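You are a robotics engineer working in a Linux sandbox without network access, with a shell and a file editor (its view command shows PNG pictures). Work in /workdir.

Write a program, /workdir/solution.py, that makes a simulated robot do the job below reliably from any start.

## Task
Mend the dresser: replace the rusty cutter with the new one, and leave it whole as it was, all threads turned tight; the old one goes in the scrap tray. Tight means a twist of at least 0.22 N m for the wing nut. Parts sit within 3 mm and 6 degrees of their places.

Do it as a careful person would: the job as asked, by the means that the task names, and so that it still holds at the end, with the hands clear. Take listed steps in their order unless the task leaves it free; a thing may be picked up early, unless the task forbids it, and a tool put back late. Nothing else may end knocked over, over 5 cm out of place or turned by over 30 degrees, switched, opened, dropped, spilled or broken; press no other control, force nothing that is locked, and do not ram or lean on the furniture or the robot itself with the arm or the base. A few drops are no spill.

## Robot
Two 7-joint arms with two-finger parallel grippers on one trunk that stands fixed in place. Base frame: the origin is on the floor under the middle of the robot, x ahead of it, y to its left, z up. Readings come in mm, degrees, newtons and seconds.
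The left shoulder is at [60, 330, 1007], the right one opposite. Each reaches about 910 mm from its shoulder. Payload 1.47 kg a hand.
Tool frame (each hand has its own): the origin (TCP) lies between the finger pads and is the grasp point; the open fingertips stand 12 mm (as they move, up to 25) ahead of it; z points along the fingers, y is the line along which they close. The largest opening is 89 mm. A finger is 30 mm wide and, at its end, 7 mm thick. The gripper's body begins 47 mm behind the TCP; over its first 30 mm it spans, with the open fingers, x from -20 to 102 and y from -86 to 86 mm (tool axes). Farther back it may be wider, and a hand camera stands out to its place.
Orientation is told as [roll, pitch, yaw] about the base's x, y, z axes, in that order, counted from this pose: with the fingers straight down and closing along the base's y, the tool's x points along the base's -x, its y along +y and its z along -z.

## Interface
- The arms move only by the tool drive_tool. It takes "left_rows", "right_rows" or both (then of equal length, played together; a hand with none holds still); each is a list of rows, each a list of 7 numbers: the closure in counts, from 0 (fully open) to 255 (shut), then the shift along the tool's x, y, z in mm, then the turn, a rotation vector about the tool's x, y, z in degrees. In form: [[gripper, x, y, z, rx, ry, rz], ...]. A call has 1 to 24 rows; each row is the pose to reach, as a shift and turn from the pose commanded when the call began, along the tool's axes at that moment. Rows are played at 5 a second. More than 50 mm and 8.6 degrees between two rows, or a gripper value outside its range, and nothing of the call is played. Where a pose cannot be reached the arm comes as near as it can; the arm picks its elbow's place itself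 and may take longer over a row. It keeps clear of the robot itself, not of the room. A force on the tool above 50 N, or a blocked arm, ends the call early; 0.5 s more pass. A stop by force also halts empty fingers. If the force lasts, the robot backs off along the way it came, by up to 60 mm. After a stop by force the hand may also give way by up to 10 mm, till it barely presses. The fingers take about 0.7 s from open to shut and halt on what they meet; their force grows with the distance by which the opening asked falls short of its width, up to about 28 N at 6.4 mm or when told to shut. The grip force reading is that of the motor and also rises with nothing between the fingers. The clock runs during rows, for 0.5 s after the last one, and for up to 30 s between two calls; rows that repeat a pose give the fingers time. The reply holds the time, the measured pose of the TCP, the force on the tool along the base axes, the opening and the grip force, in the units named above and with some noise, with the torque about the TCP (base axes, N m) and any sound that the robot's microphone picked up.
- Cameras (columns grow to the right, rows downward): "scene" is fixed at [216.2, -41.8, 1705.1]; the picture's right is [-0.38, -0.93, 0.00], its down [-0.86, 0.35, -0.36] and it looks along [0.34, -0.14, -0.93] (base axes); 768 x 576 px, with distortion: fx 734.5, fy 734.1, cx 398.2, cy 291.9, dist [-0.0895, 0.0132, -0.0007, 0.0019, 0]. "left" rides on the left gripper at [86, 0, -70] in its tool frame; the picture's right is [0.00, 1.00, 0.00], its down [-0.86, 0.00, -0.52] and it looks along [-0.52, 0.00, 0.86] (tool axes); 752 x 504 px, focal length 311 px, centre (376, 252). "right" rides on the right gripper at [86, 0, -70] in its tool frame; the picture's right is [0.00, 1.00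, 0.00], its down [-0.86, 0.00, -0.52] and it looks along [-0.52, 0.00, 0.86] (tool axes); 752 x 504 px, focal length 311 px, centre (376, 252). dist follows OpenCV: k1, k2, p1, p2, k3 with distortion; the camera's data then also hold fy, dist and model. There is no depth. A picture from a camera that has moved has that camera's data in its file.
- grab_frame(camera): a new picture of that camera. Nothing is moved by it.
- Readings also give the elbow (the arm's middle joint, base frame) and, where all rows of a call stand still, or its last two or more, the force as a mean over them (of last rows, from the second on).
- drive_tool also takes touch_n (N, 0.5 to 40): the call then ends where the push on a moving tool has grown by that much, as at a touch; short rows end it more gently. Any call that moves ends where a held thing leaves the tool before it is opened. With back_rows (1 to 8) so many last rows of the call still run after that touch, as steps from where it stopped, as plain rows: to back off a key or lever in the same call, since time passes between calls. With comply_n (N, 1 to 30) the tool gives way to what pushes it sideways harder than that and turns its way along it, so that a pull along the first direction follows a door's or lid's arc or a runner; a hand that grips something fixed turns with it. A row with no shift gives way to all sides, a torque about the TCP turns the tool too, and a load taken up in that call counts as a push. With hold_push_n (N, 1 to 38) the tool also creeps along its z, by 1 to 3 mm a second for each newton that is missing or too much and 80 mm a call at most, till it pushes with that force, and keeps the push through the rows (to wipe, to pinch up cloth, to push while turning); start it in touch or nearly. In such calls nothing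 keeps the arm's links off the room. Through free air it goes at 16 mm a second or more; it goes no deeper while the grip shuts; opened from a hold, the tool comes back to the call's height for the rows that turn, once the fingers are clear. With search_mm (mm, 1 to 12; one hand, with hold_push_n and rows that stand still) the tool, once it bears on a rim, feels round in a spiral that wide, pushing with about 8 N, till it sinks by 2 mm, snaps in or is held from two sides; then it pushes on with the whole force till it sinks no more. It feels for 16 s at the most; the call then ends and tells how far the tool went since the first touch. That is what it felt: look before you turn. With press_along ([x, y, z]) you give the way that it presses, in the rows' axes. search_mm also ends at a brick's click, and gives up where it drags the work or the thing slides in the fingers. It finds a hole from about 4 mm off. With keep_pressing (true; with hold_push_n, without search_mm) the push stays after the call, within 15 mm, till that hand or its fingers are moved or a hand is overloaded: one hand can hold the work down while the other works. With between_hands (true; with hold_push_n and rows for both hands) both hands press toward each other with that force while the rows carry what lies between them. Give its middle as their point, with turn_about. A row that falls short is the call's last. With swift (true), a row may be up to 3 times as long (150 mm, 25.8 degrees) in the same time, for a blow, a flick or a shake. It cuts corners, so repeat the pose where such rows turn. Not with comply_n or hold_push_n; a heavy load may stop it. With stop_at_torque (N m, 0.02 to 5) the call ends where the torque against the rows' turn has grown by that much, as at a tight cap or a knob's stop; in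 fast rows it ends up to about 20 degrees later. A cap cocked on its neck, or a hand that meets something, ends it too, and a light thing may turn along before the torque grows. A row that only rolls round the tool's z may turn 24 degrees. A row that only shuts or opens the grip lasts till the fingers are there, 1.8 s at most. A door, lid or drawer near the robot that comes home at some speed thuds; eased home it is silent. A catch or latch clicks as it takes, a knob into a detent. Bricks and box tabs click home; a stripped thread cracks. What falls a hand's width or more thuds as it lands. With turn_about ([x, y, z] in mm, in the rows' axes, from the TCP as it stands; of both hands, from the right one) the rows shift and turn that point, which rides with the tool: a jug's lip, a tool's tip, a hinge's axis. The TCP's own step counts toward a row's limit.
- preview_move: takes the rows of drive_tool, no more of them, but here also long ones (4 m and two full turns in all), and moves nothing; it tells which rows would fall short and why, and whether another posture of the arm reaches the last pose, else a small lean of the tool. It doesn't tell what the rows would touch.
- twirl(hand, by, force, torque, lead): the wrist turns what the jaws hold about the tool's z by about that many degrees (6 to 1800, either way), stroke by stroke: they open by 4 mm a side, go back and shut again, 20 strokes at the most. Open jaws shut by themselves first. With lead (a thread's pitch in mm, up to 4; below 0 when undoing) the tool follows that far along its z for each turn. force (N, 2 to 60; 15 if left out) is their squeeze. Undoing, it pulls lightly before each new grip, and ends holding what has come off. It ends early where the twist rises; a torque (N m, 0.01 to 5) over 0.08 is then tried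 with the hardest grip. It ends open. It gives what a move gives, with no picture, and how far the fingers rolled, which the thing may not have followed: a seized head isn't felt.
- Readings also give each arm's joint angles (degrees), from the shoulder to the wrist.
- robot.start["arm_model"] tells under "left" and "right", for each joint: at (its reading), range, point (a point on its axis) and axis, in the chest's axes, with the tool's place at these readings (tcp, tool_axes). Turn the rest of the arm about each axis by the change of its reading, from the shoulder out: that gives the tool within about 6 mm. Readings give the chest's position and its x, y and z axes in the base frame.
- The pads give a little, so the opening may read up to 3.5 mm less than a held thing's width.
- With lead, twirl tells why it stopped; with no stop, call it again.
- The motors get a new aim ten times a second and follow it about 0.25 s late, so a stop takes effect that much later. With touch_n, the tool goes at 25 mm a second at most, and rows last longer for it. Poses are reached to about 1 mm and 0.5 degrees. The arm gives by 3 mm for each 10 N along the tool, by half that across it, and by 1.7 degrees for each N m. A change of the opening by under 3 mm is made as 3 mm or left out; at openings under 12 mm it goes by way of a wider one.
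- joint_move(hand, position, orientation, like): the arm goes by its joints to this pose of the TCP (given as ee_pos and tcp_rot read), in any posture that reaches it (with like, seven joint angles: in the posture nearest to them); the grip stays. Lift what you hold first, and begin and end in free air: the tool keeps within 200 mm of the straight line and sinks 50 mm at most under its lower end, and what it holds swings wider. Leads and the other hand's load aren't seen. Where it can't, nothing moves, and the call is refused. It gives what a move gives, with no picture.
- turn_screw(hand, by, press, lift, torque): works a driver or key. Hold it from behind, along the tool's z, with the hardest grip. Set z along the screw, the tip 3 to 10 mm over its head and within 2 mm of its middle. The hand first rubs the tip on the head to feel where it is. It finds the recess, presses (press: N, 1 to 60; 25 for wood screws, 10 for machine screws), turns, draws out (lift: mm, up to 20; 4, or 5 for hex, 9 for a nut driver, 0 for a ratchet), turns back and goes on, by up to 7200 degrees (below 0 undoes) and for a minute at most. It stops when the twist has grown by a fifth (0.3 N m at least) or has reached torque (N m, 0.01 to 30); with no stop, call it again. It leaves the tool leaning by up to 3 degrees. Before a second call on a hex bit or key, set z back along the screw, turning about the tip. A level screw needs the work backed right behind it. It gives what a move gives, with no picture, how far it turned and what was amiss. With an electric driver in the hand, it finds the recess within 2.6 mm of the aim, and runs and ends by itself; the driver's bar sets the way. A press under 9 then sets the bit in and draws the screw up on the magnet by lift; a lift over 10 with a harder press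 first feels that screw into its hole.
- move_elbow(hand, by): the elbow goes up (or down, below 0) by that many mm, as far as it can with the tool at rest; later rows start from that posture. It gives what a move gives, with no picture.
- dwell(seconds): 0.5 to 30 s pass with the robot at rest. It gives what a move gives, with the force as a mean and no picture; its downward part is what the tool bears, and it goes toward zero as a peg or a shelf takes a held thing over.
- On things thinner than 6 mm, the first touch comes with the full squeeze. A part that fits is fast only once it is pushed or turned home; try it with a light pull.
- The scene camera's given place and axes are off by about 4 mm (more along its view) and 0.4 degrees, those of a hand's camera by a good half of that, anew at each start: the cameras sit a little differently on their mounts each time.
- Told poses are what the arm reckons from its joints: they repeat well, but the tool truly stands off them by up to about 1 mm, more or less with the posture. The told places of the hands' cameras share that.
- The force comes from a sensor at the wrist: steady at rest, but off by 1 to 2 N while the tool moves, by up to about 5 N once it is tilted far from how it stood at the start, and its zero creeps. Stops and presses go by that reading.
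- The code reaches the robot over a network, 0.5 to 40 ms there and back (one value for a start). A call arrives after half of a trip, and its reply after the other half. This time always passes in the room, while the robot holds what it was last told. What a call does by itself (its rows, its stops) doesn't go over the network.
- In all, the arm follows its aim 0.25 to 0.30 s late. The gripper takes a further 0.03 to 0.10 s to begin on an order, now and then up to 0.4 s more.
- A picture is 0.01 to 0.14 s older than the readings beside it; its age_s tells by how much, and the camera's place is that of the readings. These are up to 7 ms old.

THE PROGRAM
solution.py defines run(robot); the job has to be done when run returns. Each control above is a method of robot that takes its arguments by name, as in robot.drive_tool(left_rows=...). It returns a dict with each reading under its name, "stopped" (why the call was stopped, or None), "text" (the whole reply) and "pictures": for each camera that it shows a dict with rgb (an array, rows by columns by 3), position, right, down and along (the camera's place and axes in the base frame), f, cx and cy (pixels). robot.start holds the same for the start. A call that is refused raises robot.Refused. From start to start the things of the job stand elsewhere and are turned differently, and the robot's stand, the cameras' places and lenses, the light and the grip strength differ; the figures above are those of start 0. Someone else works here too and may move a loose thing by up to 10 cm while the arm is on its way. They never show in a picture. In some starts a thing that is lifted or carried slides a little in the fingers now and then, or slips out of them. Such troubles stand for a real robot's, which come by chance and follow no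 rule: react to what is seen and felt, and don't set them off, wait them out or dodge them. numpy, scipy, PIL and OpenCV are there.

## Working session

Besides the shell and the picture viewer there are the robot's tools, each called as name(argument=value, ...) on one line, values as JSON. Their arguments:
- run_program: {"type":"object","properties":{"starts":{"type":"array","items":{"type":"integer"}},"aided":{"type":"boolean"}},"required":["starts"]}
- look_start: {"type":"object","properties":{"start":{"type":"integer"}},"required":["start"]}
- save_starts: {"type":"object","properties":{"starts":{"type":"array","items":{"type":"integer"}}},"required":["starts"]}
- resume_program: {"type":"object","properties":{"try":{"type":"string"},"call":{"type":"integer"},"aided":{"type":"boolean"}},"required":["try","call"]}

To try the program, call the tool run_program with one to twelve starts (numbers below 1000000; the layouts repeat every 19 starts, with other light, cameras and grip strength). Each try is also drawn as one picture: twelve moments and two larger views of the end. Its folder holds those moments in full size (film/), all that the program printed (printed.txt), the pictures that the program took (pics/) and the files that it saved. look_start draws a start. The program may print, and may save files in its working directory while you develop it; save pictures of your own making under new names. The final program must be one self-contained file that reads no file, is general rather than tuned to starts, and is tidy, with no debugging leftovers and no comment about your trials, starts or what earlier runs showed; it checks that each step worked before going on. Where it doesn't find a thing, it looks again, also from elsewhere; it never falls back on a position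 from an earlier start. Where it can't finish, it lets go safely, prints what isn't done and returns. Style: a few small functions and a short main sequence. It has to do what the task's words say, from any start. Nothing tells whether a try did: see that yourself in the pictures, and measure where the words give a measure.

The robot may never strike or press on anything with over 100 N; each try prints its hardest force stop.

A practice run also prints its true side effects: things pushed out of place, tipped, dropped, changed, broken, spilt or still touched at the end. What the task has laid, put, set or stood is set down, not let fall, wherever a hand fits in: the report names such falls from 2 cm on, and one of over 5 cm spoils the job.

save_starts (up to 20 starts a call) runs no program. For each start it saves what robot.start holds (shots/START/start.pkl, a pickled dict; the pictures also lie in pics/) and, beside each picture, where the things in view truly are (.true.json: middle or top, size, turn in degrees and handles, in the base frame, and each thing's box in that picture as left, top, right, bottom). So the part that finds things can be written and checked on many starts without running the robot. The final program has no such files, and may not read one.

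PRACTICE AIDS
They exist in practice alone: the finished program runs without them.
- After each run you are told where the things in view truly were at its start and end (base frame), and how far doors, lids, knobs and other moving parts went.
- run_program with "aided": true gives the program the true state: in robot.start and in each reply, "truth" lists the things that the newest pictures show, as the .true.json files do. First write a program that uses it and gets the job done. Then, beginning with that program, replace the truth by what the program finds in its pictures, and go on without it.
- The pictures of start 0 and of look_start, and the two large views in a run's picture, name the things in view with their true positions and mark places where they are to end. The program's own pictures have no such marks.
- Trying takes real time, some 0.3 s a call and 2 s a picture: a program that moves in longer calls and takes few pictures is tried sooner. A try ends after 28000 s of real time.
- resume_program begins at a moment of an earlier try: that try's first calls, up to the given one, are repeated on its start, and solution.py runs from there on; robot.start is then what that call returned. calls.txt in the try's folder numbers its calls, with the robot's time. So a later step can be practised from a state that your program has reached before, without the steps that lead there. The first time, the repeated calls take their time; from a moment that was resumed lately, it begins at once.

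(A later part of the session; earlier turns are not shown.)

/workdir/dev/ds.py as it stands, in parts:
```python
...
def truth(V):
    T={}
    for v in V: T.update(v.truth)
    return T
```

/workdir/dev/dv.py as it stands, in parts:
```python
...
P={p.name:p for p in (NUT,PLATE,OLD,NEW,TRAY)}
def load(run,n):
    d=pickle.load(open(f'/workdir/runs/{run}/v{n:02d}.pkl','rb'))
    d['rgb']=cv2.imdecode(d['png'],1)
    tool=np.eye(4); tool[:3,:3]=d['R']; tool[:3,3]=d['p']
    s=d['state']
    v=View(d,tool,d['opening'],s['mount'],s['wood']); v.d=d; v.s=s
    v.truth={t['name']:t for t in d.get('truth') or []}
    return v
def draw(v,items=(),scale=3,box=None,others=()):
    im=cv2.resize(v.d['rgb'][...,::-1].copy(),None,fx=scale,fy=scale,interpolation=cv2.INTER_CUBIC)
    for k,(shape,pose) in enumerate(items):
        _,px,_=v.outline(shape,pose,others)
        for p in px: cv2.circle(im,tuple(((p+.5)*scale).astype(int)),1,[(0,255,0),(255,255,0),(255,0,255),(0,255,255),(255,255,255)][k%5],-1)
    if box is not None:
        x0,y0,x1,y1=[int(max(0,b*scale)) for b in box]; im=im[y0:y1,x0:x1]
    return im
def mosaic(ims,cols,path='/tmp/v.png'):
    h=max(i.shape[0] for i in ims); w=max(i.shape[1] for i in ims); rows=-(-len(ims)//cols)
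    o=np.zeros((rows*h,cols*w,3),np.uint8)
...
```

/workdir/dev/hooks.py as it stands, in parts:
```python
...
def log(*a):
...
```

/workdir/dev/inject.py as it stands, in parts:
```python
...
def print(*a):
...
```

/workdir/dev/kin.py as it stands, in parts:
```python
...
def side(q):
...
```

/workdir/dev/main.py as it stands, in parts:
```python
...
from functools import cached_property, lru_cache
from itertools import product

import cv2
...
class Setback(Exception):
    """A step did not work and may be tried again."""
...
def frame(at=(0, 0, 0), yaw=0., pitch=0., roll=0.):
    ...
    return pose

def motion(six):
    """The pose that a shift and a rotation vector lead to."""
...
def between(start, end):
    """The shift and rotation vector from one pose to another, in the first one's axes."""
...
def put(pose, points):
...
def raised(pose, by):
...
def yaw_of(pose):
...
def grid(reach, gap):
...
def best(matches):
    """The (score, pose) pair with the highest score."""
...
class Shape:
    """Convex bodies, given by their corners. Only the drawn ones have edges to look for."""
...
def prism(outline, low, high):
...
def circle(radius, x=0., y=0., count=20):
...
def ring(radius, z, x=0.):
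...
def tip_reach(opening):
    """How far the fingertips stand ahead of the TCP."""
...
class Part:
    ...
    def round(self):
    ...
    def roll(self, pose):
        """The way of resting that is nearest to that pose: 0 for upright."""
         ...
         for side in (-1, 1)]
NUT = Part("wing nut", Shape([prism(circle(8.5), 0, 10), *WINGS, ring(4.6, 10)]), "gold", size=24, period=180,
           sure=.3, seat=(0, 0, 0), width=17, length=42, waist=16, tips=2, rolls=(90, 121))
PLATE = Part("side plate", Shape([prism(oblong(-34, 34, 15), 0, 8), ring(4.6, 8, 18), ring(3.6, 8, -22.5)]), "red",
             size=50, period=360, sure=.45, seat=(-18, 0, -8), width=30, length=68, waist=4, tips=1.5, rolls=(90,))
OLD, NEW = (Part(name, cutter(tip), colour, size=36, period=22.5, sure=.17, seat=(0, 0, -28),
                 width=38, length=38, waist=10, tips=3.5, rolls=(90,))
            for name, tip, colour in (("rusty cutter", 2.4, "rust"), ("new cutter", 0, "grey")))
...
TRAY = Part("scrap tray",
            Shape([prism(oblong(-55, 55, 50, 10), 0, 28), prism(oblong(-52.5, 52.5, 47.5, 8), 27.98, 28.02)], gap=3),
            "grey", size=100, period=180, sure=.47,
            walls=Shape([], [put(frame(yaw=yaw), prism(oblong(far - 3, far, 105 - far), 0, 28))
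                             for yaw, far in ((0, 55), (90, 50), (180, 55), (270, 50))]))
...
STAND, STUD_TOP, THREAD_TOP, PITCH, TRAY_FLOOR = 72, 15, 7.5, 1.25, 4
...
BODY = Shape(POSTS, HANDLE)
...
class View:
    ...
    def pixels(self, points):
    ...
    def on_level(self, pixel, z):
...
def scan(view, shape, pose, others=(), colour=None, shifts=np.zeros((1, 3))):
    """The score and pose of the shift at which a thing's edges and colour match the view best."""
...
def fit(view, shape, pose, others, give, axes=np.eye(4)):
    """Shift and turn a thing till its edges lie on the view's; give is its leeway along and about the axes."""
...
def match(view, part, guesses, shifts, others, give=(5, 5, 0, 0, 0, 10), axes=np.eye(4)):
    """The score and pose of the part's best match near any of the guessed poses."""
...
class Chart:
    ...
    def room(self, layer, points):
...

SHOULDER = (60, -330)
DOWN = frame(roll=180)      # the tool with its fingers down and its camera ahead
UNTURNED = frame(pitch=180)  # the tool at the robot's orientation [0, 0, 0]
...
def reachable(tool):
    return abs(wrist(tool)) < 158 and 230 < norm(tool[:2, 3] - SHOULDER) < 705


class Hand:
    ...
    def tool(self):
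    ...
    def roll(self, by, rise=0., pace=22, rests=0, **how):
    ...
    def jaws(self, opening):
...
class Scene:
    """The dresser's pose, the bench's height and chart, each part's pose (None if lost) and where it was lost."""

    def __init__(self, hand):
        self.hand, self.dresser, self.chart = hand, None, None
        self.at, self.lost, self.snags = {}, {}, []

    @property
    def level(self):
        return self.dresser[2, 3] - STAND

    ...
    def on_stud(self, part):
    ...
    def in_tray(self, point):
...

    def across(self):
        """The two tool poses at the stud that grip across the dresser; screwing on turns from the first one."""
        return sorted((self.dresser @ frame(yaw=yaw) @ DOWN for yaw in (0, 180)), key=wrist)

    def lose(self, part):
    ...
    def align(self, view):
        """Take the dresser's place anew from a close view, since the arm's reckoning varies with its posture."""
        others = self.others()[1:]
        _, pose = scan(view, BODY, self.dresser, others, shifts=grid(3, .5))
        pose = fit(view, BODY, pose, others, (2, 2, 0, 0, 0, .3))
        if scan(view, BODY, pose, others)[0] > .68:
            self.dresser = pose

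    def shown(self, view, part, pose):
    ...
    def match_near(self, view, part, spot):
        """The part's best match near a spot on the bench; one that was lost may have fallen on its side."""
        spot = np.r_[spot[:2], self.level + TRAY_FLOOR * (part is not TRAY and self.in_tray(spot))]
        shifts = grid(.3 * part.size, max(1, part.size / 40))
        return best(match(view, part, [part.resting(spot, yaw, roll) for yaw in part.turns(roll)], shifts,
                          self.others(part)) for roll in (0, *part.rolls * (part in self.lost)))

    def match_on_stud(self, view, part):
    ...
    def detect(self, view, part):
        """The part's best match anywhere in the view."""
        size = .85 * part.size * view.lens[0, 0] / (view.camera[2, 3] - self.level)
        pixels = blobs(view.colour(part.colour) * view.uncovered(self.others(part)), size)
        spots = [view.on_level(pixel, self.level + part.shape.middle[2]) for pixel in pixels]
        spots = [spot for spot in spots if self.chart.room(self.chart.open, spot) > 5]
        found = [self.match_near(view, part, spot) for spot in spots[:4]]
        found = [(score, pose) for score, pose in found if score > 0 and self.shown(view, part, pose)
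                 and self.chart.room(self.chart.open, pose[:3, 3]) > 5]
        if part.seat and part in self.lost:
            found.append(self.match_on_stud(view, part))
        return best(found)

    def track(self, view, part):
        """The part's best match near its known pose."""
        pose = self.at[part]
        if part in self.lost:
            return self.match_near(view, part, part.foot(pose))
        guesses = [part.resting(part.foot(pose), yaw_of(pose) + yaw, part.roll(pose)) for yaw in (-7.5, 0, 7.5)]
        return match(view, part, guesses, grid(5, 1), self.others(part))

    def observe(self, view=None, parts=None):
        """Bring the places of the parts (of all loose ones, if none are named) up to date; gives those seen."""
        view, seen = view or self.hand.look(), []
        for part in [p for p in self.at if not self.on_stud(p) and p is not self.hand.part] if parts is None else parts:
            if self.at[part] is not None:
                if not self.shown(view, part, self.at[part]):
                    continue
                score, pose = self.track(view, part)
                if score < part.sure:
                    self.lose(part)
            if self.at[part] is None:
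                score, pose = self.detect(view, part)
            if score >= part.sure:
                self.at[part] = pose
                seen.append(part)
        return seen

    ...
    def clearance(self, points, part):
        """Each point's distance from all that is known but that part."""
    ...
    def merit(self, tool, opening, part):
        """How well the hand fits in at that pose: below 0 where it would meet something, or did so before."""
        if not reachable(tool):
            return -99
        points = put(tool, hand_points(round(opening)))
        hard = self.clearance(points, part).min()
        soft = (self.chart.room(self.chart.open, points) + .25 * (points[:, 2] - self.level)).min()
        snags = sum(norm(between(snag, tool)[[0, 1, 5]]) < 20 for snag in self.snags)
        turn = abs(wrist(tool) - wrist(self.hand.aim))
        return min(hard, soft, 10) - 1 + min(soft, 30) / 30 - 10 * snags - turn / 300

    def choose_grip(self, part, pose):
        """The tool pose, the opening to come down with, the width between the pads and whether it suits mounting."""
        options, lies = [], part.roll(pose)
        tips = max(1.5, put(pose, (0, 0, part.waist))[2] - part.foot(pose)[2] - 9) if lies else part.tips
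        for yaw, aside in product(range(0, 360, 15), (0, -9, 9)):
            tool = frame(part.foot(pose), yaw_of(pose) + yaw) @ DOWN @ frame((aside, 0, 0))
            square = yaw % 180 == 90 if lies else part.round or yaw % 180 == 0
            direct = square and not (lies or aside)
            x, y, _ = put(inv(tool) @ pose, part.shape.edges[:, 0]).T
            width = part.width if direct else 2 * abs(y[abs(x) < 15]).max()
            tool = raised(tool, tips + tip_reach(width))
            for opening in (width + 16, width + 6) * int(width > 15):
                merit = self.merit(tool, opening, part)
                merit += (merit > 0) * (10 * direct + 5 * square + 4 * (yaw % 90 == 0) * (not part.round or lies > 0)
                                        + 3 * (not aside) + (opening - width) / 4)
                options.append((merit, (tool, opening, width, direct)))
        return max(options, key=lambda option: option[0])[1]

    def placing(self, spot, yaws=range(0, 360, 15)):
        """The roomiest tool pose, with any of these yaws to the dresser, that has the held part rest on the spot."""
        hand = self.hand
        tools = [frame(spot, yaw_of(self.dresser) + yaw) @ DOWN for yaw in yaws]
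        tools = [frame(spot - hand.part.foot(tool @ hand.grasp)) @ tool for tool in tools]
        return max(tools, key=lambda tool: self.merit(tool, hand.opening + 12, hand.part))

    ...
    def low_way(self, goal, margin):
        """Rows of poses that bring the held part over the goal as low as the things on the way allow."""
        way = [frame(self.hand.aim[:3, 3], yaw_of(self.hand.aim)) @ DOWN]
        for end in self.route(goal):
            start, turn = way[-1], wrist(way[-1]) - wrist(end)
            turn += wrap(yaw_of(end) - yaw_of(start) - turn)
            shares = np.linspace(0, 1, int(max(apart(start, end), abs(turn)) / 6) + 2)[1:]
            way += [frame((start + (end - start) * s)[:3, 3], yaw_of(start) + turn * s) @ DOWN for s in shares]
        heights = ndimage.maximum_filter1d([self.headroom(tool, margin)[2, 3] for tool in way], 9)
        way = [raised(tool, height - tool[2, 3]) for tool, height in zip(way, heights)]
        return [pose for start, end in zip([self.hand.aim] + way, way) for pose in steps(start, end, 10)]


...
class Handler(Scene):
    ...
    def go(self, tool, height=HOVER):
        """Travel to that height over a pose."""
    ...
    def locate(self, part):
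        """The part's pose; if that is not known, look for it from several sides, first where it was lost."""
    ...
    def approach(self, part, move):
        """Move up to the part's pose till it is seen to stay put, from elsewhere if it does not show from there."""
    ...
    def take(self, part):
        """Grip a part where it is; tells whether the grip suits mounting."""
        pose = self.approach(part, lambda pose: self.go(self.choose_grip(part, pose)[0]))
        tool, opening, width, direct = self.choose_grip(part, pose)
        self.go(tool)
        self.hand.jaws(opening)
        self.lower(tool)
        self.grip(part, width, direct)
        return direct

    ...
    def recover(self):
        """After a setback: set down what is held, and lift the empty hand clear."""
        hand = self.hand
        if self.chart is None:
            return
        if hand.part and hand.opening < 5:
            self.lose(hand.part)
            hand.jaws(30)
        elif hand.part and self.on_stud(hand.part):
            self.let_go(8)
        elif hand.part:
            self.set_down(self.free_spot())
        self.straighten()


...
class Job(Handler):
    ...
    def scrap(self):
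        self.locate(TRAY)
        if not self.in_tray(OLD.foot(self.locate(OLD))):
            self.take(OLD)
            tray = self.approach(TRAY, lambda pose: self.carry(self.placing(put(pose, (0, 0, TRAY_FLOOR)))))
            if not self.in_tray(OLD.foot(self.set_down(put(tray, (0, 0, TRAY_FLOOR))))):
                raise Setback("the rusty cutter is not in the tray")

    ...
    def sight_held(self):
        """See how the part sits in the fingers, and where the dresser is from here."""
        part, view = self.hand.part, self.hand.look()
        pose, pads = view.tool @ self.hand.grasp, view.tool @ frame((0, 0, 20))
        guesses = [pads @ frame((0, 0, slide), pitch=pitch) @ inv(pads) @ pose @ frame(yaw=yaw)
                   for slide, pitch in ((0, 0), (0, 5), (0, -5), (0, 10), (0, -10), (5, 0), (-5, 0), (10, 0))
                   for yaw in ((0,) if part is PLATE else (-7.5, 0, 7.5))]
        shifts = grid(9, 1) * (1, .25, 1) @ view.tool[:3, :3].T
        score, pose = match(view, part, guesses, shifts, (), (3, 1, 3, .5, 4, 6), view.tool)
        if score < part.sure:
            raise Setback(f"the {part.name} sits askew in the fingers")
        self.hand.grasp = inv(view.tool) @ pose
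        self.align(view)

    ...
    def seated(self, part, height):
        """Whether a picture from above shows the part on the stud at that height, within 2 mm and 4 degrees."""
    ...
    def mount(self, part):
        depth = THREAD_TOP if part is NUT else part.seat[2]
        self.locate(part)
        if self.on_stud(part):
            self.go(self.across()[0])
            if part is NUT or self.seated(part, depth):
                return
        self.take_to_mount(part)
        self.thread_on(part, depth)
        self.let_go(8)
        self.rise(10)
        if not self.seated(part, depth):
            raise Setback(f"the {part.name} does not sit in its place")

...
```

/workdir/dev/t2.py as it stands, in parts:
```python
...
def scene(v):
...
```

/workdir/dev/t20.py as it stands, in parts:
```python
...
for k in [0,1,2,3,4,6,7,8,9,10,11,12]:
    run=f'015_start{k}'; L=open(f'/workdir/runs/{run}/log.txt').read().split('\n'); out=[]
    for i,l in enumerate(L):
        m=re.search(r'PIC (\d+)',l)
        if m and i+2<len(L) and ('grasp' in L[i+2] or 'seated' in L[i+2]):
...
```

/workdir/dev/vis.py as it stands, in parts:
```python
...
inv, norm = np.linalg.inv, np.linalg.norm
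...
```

View /tmp/v.png

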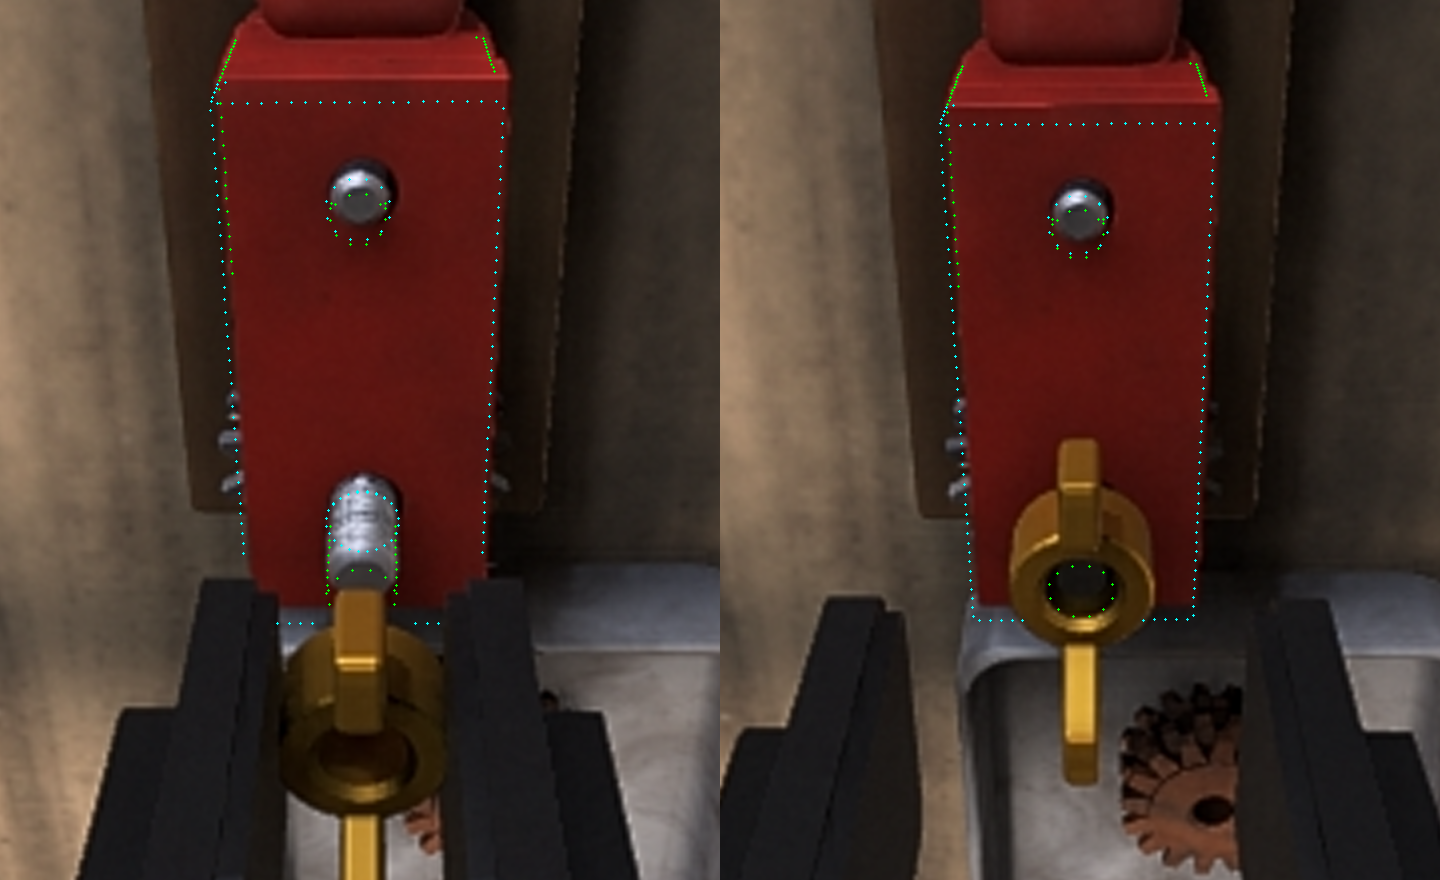

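```bash
cd /workdir/dev && cat > t12.py <<'E'
from t2 import *
import re
for run in sorted(glob.glob('/workdir/runs/02[1-5]_*')):
    run=run.split('/')[-1]; last=None
    for l in open(f'/workdir/runs/{run}/log.txt'):
        m=re.search(r'PIC (\d+)',l)
        if m: last=int(m.group(1))
        if ' grasp ' in l:
            v=load(run,last); part=P[v.s['held']]; t=v.truth.get(part.name)
            if not t: continue
            g=np.array(re.search(r'grasp \[(.*?)\]',l).group(1).split(),float)
            pose=v.tool@DOWN@motion(g); mid={'wing nut':10.5,'side plate':4}.get(part.name,10)
            prior=v.tool@v.s['grasp']; loc=lambda p: put(inv(v.tool),put(p,(0,0,mid)))
            tr=put(inv(v.tool),np.array(t['centre'],float))
            print(run,last,part.name[:4],'est-true',(loc(pose)-tr).round(1),'prior-true',(loc(prior)-tr).round(1),t['tilt'])
E
python3 t12.py
```

```text
021_start22 12 new  est-true [-0.7  0.9 -0.1] prior-true [ 0.3  0.1 -0.6] 0
021_start22 18 side est-true [ 0.9 -1.   0.2] prior-true [ 1.6 -0.3 -0.7] 0
021_start22 22 wing est-true [-3.8  0.7  1.7] prior-true [-1.   0.6 -0.3] 0
023_start1 12 new  est-true [ 1.5  1.1 -1.1] prior-true [ 0.4  1.  -0.5] 0
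023_start10 12 new  est-true [-1.2  0.9  0.5] prior-true [0.9 0.6 0.3] 0
023_start10 22 side est-true [ 0.4 -0.1  1.6] prior-true [1.4 0.3 0.6] 0
023_start23 18 new  est-true [ 1.  -0.8 -1.1] prior-true [-0.3  1.3 -0.8] 0
023_start23 22 side est-true [ 0.8 -0.4 -0.8] prior-true [ 0.7  0.5 -0.7] 0
023_start23 26 wing est-true [-1.8 -1.1  1.4] prior-true [0.2 0.2 0. ] 0
023_start5 18 new  est-true [-0.5 -1.3  0.7] prior-true [-1.1 -0.6  0.8] 0
023_start5 22 side est-true [-0.8 -1.5  0.2] prior-true [-1.2 -0.4 -1.5] 3
023_start6 12 new  est-true [ 0.3  0.8 -1.3] prior-true [-0.3  0.3 -0.7] 0
023_start6 16 side est-true [-0.1  0.7  0.1] prior-true [-0.6  0.6  0.3] 0
023_start6 28 wing est-true [-3.5 -0.   1.8] prior-true [-1.5 -0.4  0.4] 0
023_start8 12 new  est-true [ 0.1 -2.1  1.7] prior-true [ 0.7 -1.4  0.8] 0
023_start8 16 side est-true [ 0.3 -2.2  1.6] prior-true [ 2.6 -1.2  1.1] 0
023_start8 20 wing est-true [-0.3 -1.5  1.5] prior-true [-0.1  0.   1.4] 0
025_start10 11 new  est-true [ 0.7  0.9 -0.8] prior-true [ 0.1  0.4 -0.5] 0
025_start10 23 side est-true [-0.1 -0.4  0.8] prior-true [ 0.2 -0.6 -0. ] 180
025_start10 27 wing est-true [-2.7  0.9  1.8] prior-true [ 0.8  0.8 -0.3] 0
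025_start11 12 new  est-true [ 0.8 -1.2 -0.4] prior-true [-0.4  0.4 -0.9] 0
025_start11 19 side est-true [ 1.5 -1.7  0.3] prior-true [ 1.7 -0.1 -0.4] 0
025_start11 23 wing est-true [-1.1 -1.9  1.1] prior-true [-0.2 -0.2 -0.4] 1
025_start12 11 new  est-true [-0.3  0.7  0.3] prior-true [ 0.3  0.1 -0.1] 1
025_start12 30 side est-true [ 0.7 -0.5  0.2] prior-true [1.1 0.8 0.2] 180
025_start12 37 wing est-true [-2.8  0.8  1.7] prior-true [ 0.6 -0.  -0.1] 0
025_start5 11 new  est-true [-0.4 -1.9  0.3] prior-true [-1.2 -1.2  0.6] 0
025_start5 17 side est-true [-1.1 -1.4  0.5] prior-true [-0.3 -0.1 -0.4] 0
```

```bash
cd /workdir/dev && cat > t13.py <<'E'
from t2 import *
data=[load(r,n) for r,n in (('021_start22',22),('023_start23',26),('023_start6',28),('023_start8',20),('025_start10',27),('025_start11',23),('025_start12',37))]
def build(p):
    r,h,ri,t,r0,z0,r1,z1,r2,z2,r3,z3,r4,z4=p
    W=[[(s*a,y,z) for a,z in ((r0,z0),(r1,z1),(r2,z2),(r3,z3),(r4,z4)) for y in (-t,t)] for s in (-1,1)]
    return Shape([prism(circle(r),0,h),*W,ring(ri,h)])
p0=np.array([8.5,10,4.6,2.2,8,2,21,12,21,20,14,21,8,10.])
ims=[]
for v in data:
    pose=v.tool@v.s['grasp']; sh=build(p0)
    pose=fit(v,sh,scan(v,sh,pose,(),None,grid(2,.5))[1],(),(2,1,0,.3,1,3),v.tool)
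    x,y=v.pixels(put(pose,(0,0,10))); ims.append(draw(v,[(sh,pose)],5,(x-37,y-60,x+37,y+50)))
    free=fit(v,sh,pose,(),(3,1,3,.5,4,6),v.tool)
    print(scan(v,sh,pose)[0],scan(v,sh,free)[0],between(pose,free).round(1))
mosaic(ims,4)
E
python3 t13.py
```

```text
0.5924991611129068 0.6032425137021824 [-0.8 -0.  -0.7 -0.   0.6 -0. ]
0.6038314267771551 0.596240034689913 [ 0.3 -0.   0.4 -0.  -0.   0. ]
0.38581938543249206 0.371341919151994 [ 0.4  0.   0.7  0.3 -0.  -0.3]
0.6388507029687431 0.6406133342603993 [-0.1  0.  -0.1  0.   0.  -0. ]
0.5915078820414738 0.6116865933603058 [ 1.1 -0.  -1.   0.1 -0.3  0. ]
0.5801464615225531 0.5995087101790785 [ 0.1 -0.   0.1 -0.2  0.   0. ]
0.5848478722600807 0.5899220373548598 [ 0.4  0.  -0.4  0.1 -0.2  0. ]
```

View /tmp/v.png

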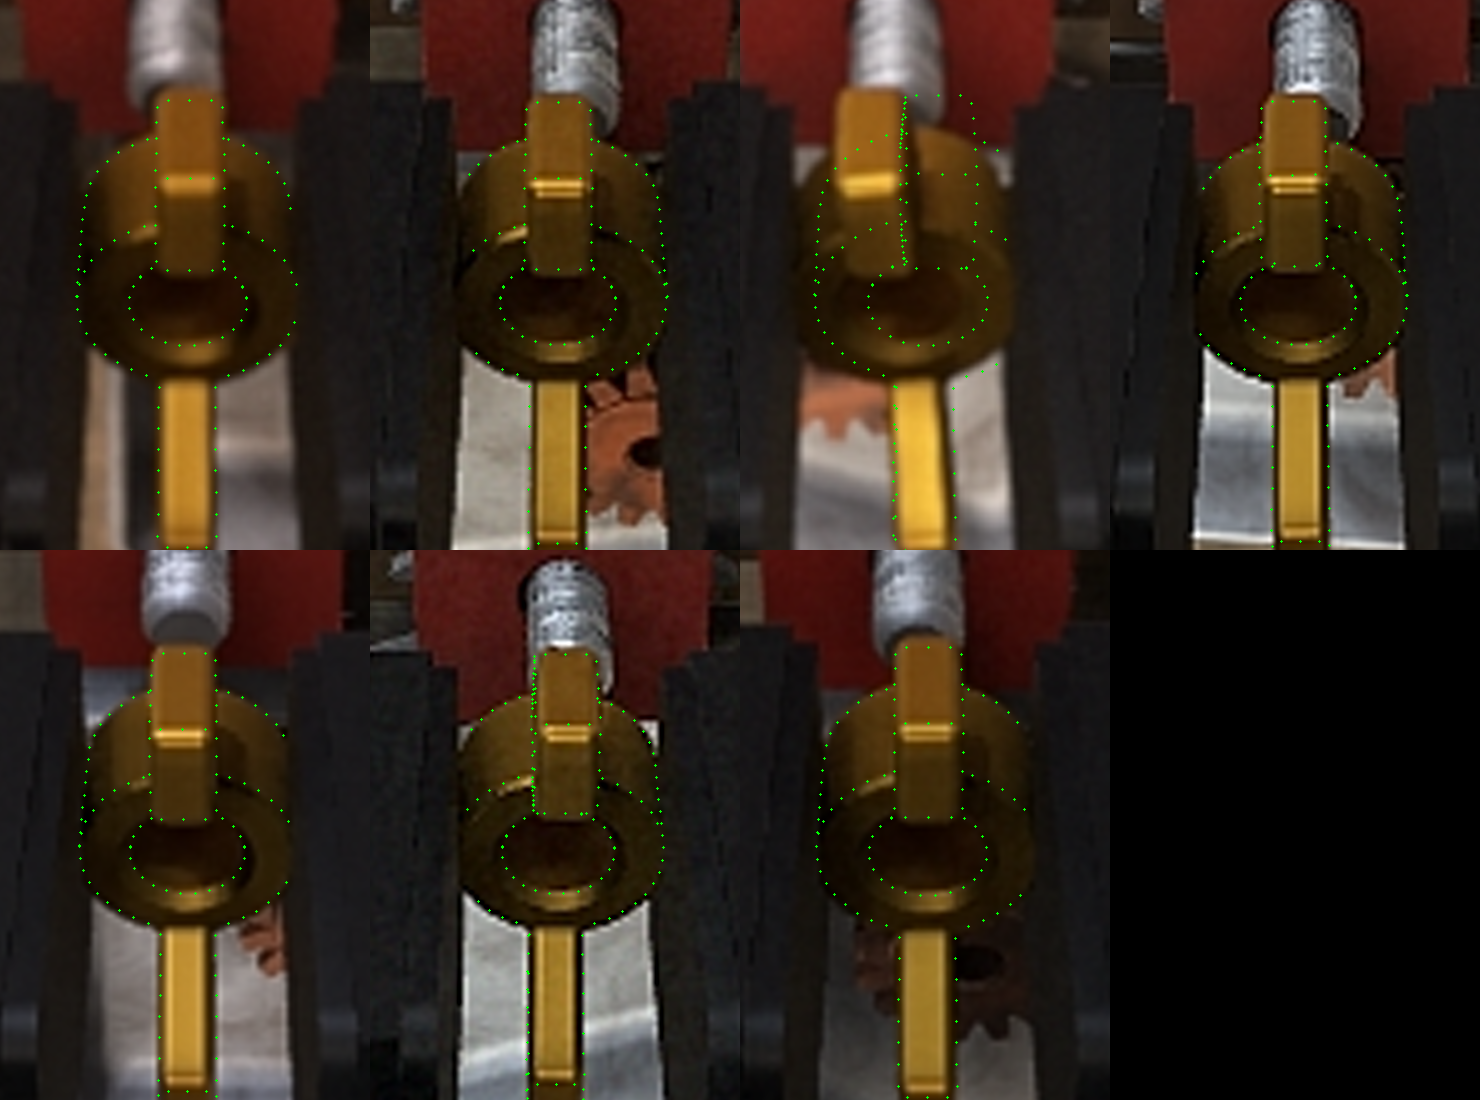

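```bash
cd /workdir/dev && python3 - <<'E'
s=open('main.py').read()
def rep(a,b):
    global s
    assert s.count(a)==1,(s.count(a),a)
    s=s.replace(a,b)
def cut(a,b,new):
    global s
    i=s.index(a); j=s.index(b,i); s=s[:i]+new+s[j:]
rep("from itertools import product\n","")
rep('''    """The dresser's pose, the bench's height and chart, each part's pose (None if lost) and where it was lost."""
''','''    """The dresser's pose, the bench's chart and each part's pose (None if lost).

    lost tells where a part was last known, fallen holds those that slipped, and snags the poses that met something.
    """
''')
rep("self.at, self.lost, self.snags = {}, {}, []","self.at, self.lost, self.fallen, self.snags = {}, {}, set(), []")
rep('''    def across(self):
''','''    def floor(self, spot, part):
        """The point over that spot on the bench, or in the tray, at which the part would rest."""
        return np.r_[spot[:2], self.level + TRAY_FLOOR * (part is not TRAY and self.in_tray(spot))]

    def perch(self, spot, part):
        """The same, on top of whatever stands there or close by."""
        columns = self.floor(spot, part) + grid(6, 6)
        tops = [up + .5 for up in np.arange(.5, STAND) if self.clearance(columns + (0, 0, up), part).min() < 0]
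        return self.floor(spot, part) + (0, 0, max(tops, default=0))

    def across(self):
''')
rep('''        others = self.others()[1:]
        _, pose = scan(view, BODY''','''        if self.on_stud(PLATE):
            return
        others = self.others()[1:]
        _, pose = scan(view, BODY''')
rep('''        """The part's best match near a spot on the bench; one that was lost may have fallen on its side."""
        spot = np.r_[spot[:2], self.level + TRAY_FLOOR * (part is not TRAY and self.in_tray(spot))]
''','''        """The part's best match near a spot on which it would rest; one that was lost may have fallen on its side."""
''')
cut('''        spots = [view.on_level(pixel, self.level + part.shape.middle[2])''','''    def track(''','''        spots = [self.floor(view.on_level(pixel, self.level + part.shape.middle[2]), part) for pixel in pixels]
        spots = [spot for spot in spots if self.on_bench(spot)][:4]
        if part.seat and part in self.lost:
            spots.append(self.perch(self.lost[part], part))
        found = [self.match_near(view, part, spot) for spot in spots]
        found = [(score, pose) for score, pose in found
                 if score > 0 and self.shown(view, part, pose) and self.on_bench(pose[:3, 3])]
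        if part.seat and part in self.lost:
            found.append(self.match_on_stud(view, part))
        return best(found)

''')
rep('''    def floor(self, spot, part):
''','''    def on_bench(self, point):
        return self.chart.room(self.chart.open, point) > 5 and norm(point[:2] - SHOULDER) < REACH + 50

    def floor(self, spot, part):
''')
rep("SHOULDER = (60, -330)\nDOWN = frame(roll=180)      #","SHOULDER, REACH = (60, -330), 705\nDOWN = frame(roll=180)       #")
rep("- SHOULDER) < 705","- SHOULDER) < REACH")
rep("snags = sum(norm(between(snag, tool)[[0, 1, 5]]) < 20 for snag in self.snags)","snags = sum(12 / (1 + norm(between(snag, tool)[[0, 1, 5]] / 6) ** 2) for snag in self.snags)")
rep("/ 30 - 10 * snags - turn","/ 30 - snags - turn")
cut('''    def choose_grip(''','''    def placing(''','''    def grips(self, part, pose, aside):
        """The ways to grip a part from above, that far off its middle, each with its merit and its other virtues."""
        lies, foot = part.roll(pose), part.foot(pose)
        tips = max(1.5, put(pose, (0, 0, part.waist))[2] - foot[2] - 9) if lies else part.tips
        for yaw in np.arange(0, 360, 7.5):
            tool = frame(foot, yaw_of(pose) + yaw) @ DOWN @ frame((aside, 0, 0))
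            square = yaw % 180 == 90 if lies else part.round or yaw % 180 == 0
            direct = square and not (lies or aside)
            x, y, _ = put(inv(tool) @ pose, part.shape.edges[:, 0]).T
            width = part.width if direct else 2 * abs(y[abs(x) < 15]).max()
            tool = raised(tool, tips + tip_reach(width))
            if direct or width > 15 and not self.on_stud(part):
                for margin in (16, 6):
                    virtue = 10 * direct + 5 * (square or yaw % 180 == 90) + (margin - abs(aside)) / 4
                    yield self.merit(tool, width + margin, part), virtue, (tool, width + margin, width, direct)

    def choose_grip(self, part, pose):
        """The tool pose, the opening to come down with, the width between the pads and whether it suits mounting."""
        options = []
        for aside in (0, -4, 4, -8, 8, -11, 11):
            options += self.grips(part, pose, aside)
            merit, _, grip = max(options, key=lambda option: option[0] + 3 * min(option[0], 5) + option[1])
            if merit > 5:
                break
        return grip

''')
rep('''        pose = self.approach(part, lambda pose: self.go(self.choose_grip(part, pose)[0]))
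''','''        self.fallen.discard(part)
        pose = self.approach(part, lambda pose: self.go(self.choose_grip(part, pose)[0]))
''')
rep('''            self.lose(hand.part)
            hand.jaws(30)
''','''            self.fallen.add(hand.part)
            self.lose(hand.part)
            hand.jaws(30)
''')
rep("if not self.in_tray(OLD.foot(self.locate(OLD))):\n            self.take(OLD)","if not self.in_tray(OLD.foot(self.locate(OLD))) or OLD in self.fallen:\n            self.take(OLD)")
rep("if part is NUT or self.seated(part, depth):","if part is NUT or self.seated(part, depth) and part not in self.fallen:")
cut('''        guesses = [pads @ frame((0, 0, slide)''','''        if score < part.sure:
            raise Setback(f"the {part.name} sits askew''','''        shifts, found = grid(9, 1) * (1, .25, 1) @ view.tool[:3, :3].T, []
        for slide in (0, 5, -5, 10):
            guesses = [pads @ frame((0, 0, slide), pitch=pitch) @ inv(pads) @ pose @ frame(yaw=yaw)
                       for pitch in (0, 5, -5, 10, -10) for yaw in ((0,) if part is PLATE else (-7.5, 0, 7.5))]
            score, place = match(view, part, guesses, shifts, (), (3, 1, 2, .5, 4, 6), view.tool)
            found.append((score - .04 * bool(slide), place))
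        score, pose = best(found)
''')
open('main.py','w').write(s)
E
cat > t12.py <<'E'
from t2 import *
import re,time
for run in sorted(glob.glob('/workdir/runs/'+sys.argv[1])):
    run=run.split('/')[-1]; last=None
    for l in open(f'/workdir/runs/{run}/log.txt'):
        m=re.search(r'PIC (\d+)',l)
        if m: last=int(m.group(1))
        if ' grasp ' in l:
            v=load(run,last); part=P[v.s['held']]; t=v.truth.get(part.name)
            if not t: continue
            sc=scene(v); sc.hand.look=lambda: v; t0=time.time()
            Job.sight_held(sc)
            pose=v.tool@sc.hand.grasp; mid={'wing nut':10.5,'side plate':4}.get(part.name,10)
            prior=v.tool@v.s['grasp']; loc=lambda p: put(inv(v.tool),put(p,(0,0,mid)))
            tr=put(inv(v.tool),np.array(t['centre'],float))
            print(run,last,part.name[:4],'est-true',(loc(pose)-tr).round(1),'prior-true',(loc(prior)-tr).round(1),t['tilt'],'tilt est %.1f'%np.degrees(np.arccos(pose[2,2])),'%.1fs'%(time.time()-t0))
E
python3 t12.py '02[1-5]_*'
```

```text
021_start22 12 new  est-true [ 0.3  0.8 -0.9] prior-true [ 0.3  0.1 -0.6] 0 tilt est 0.5 2.3s
021_start22 18 side est-true [ 1.2 -1.  -0.2] prior-true [ 1.6 -0.3 -0.7] 0 tilt est 0.2 1.1s
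021_start22 22 wing est-true [-2.5  0.7  0.4] prior-true [-1.   0.6 -0.3] 0 tilt est 1.5 1.6s
023_start1 12 new  est-true [ 2.3  1.1 -1.8] prior-true [ 0.4  1.  -0.5] 0 tilt est 0.4 2.2s
023_start10 12 new  est-true [ 0.   1.  -0.6] prior-true [0.9 0.6 0.3] 0 tilt est 0.5 2.3s
023_start10 22 side est-true [ 0.7 -0.   1.4] prior-true [1.4 0.3 0.6] 0 tilt est 0.1 1.0s
023_start23 18 new  est-true [ 1.6 -0.8 -1.7] prior-true [-0.3  1.3 -0.8] 0 tilt est 0.5 2.3s
023_start23 22 side est-true [ 0.9 -0.4 -0.9] prior-true [ 0.7  0.5 -0.7] 0 tilt est 0.3 1.2s
023_start23 26 wing est-true [ 0.  -1.2 -0.3] prior-true [0.2 0.2 0. ] 0 tilt est 0.2 1.7s
023_start5 18 new  est-true [ 0.4 -1.2 -0.1] prior-true [-1.1 -0.6  0.8] 0 tilt est 0.4 2.3s
023_start5 22 side est-true [-0.6 -1.5  0. ] prior-true [-1.2 -0.4 -1.5] 3 tilt est 2.4 1.2s
023_start6 12 new  est-true [ 0.1  0.7 -1.1] prior-true [-0.3  0.3 -0.7] 0 tilt est 0.6 2.3s
023_start6 16 side est-true [ 0.1  0.6 -0.2] prior-true [-0.6  0.6  0.3] 0 tilt est 1.1 1.1s
023_start6 28 wing est-true [-2.5 -0.   0.9] prior-true [-1.5 -0.4  0.4] 0 tilt est 1.1 1.6s
023_start8 12 new  est-true [ 1.  -2.   0.9] prior-true [ 0.7 -1.4  0.8] 0 tilt est 0.5 2.3s
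023_start8 16 side est-true [ 0.4 -2.2  1.5] prior-true [ 2.6 -1.2  1.1] 0 tilt est 0.7 1.1s
023_start8 20 wing est-true [-0.3 -1.4  1.5] prior-true [-0.1  0.   1.4] 0 tilt est 0.4 1.6s
025_start10 11 new  est-true [ 0.7  0.9 -0.8] prior-true [ 0.1  0.4 -0.5] 0 tilt est 0.6 2.3s
025_start10 23 side est-true [ 0.2 -0.3  0.5] prior-true [ 0.2 -0.6 -0. ] 180 tilt est 0.3 1.1s
025_start10 27 wing est-true [-1.4  1.   0.4] prior-true [ 0.8  0.8 -0.3] 0 tilt est 0.5 1.6s
025_start11 12 new  est-true [ 1.8 -1.2 -1.3] prior-true [-0.4  0.4 -0.9] 0 tilt est 0.4 2.4s
025_start11 19 side est-true [ 1.6 -1.7  0.1] prior-true [ 1.7 -0.1 -0.4] 0 tilt est 0.4 1.2s
025_start11 23 wing est-true [ 0.5 -1.9 -0.6] prior-true [-0.2 -0.2 -0.4] 1 tilt est 0.2 1.7s
025_start12 11 new  est-true [ 0.5  0.7 -0.4] prior-true [ 0.3  0.1 -0.1] 1 tilt est 1.0 2.2s
025_start12 30 side est-true [ 0.8 -0.5  0.2] prior-true [1.1 0.8 0.2] 180 tilt est 0.3 0.9s
025_start12 37 wing est-true [-1.1  0.8  0.2] prior-true [ 0.6 -0.  -0.1] 0 tilt est 0.0 1.4s
025_start5 11 new  est-true [-0.5 -1.9  0.3] prior-true [-1.2 -1.2  0.6] 0 tilt est 0.3 2.1s
025_start5 17 side est-true [-0.9 -1.4  0.3] prior-true [-0.3 -0.1 -0.4] 0 tilt est 0.9 1.2s
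```

```bash
cd /workdir/dev && sed -i 's/for tool in way\], 9)/for tool in way], 7)/' main.py && cat main.py hooks.py inject.py > ../solution.py; awk 'length>120' main.py
```

```text
(no output)
```

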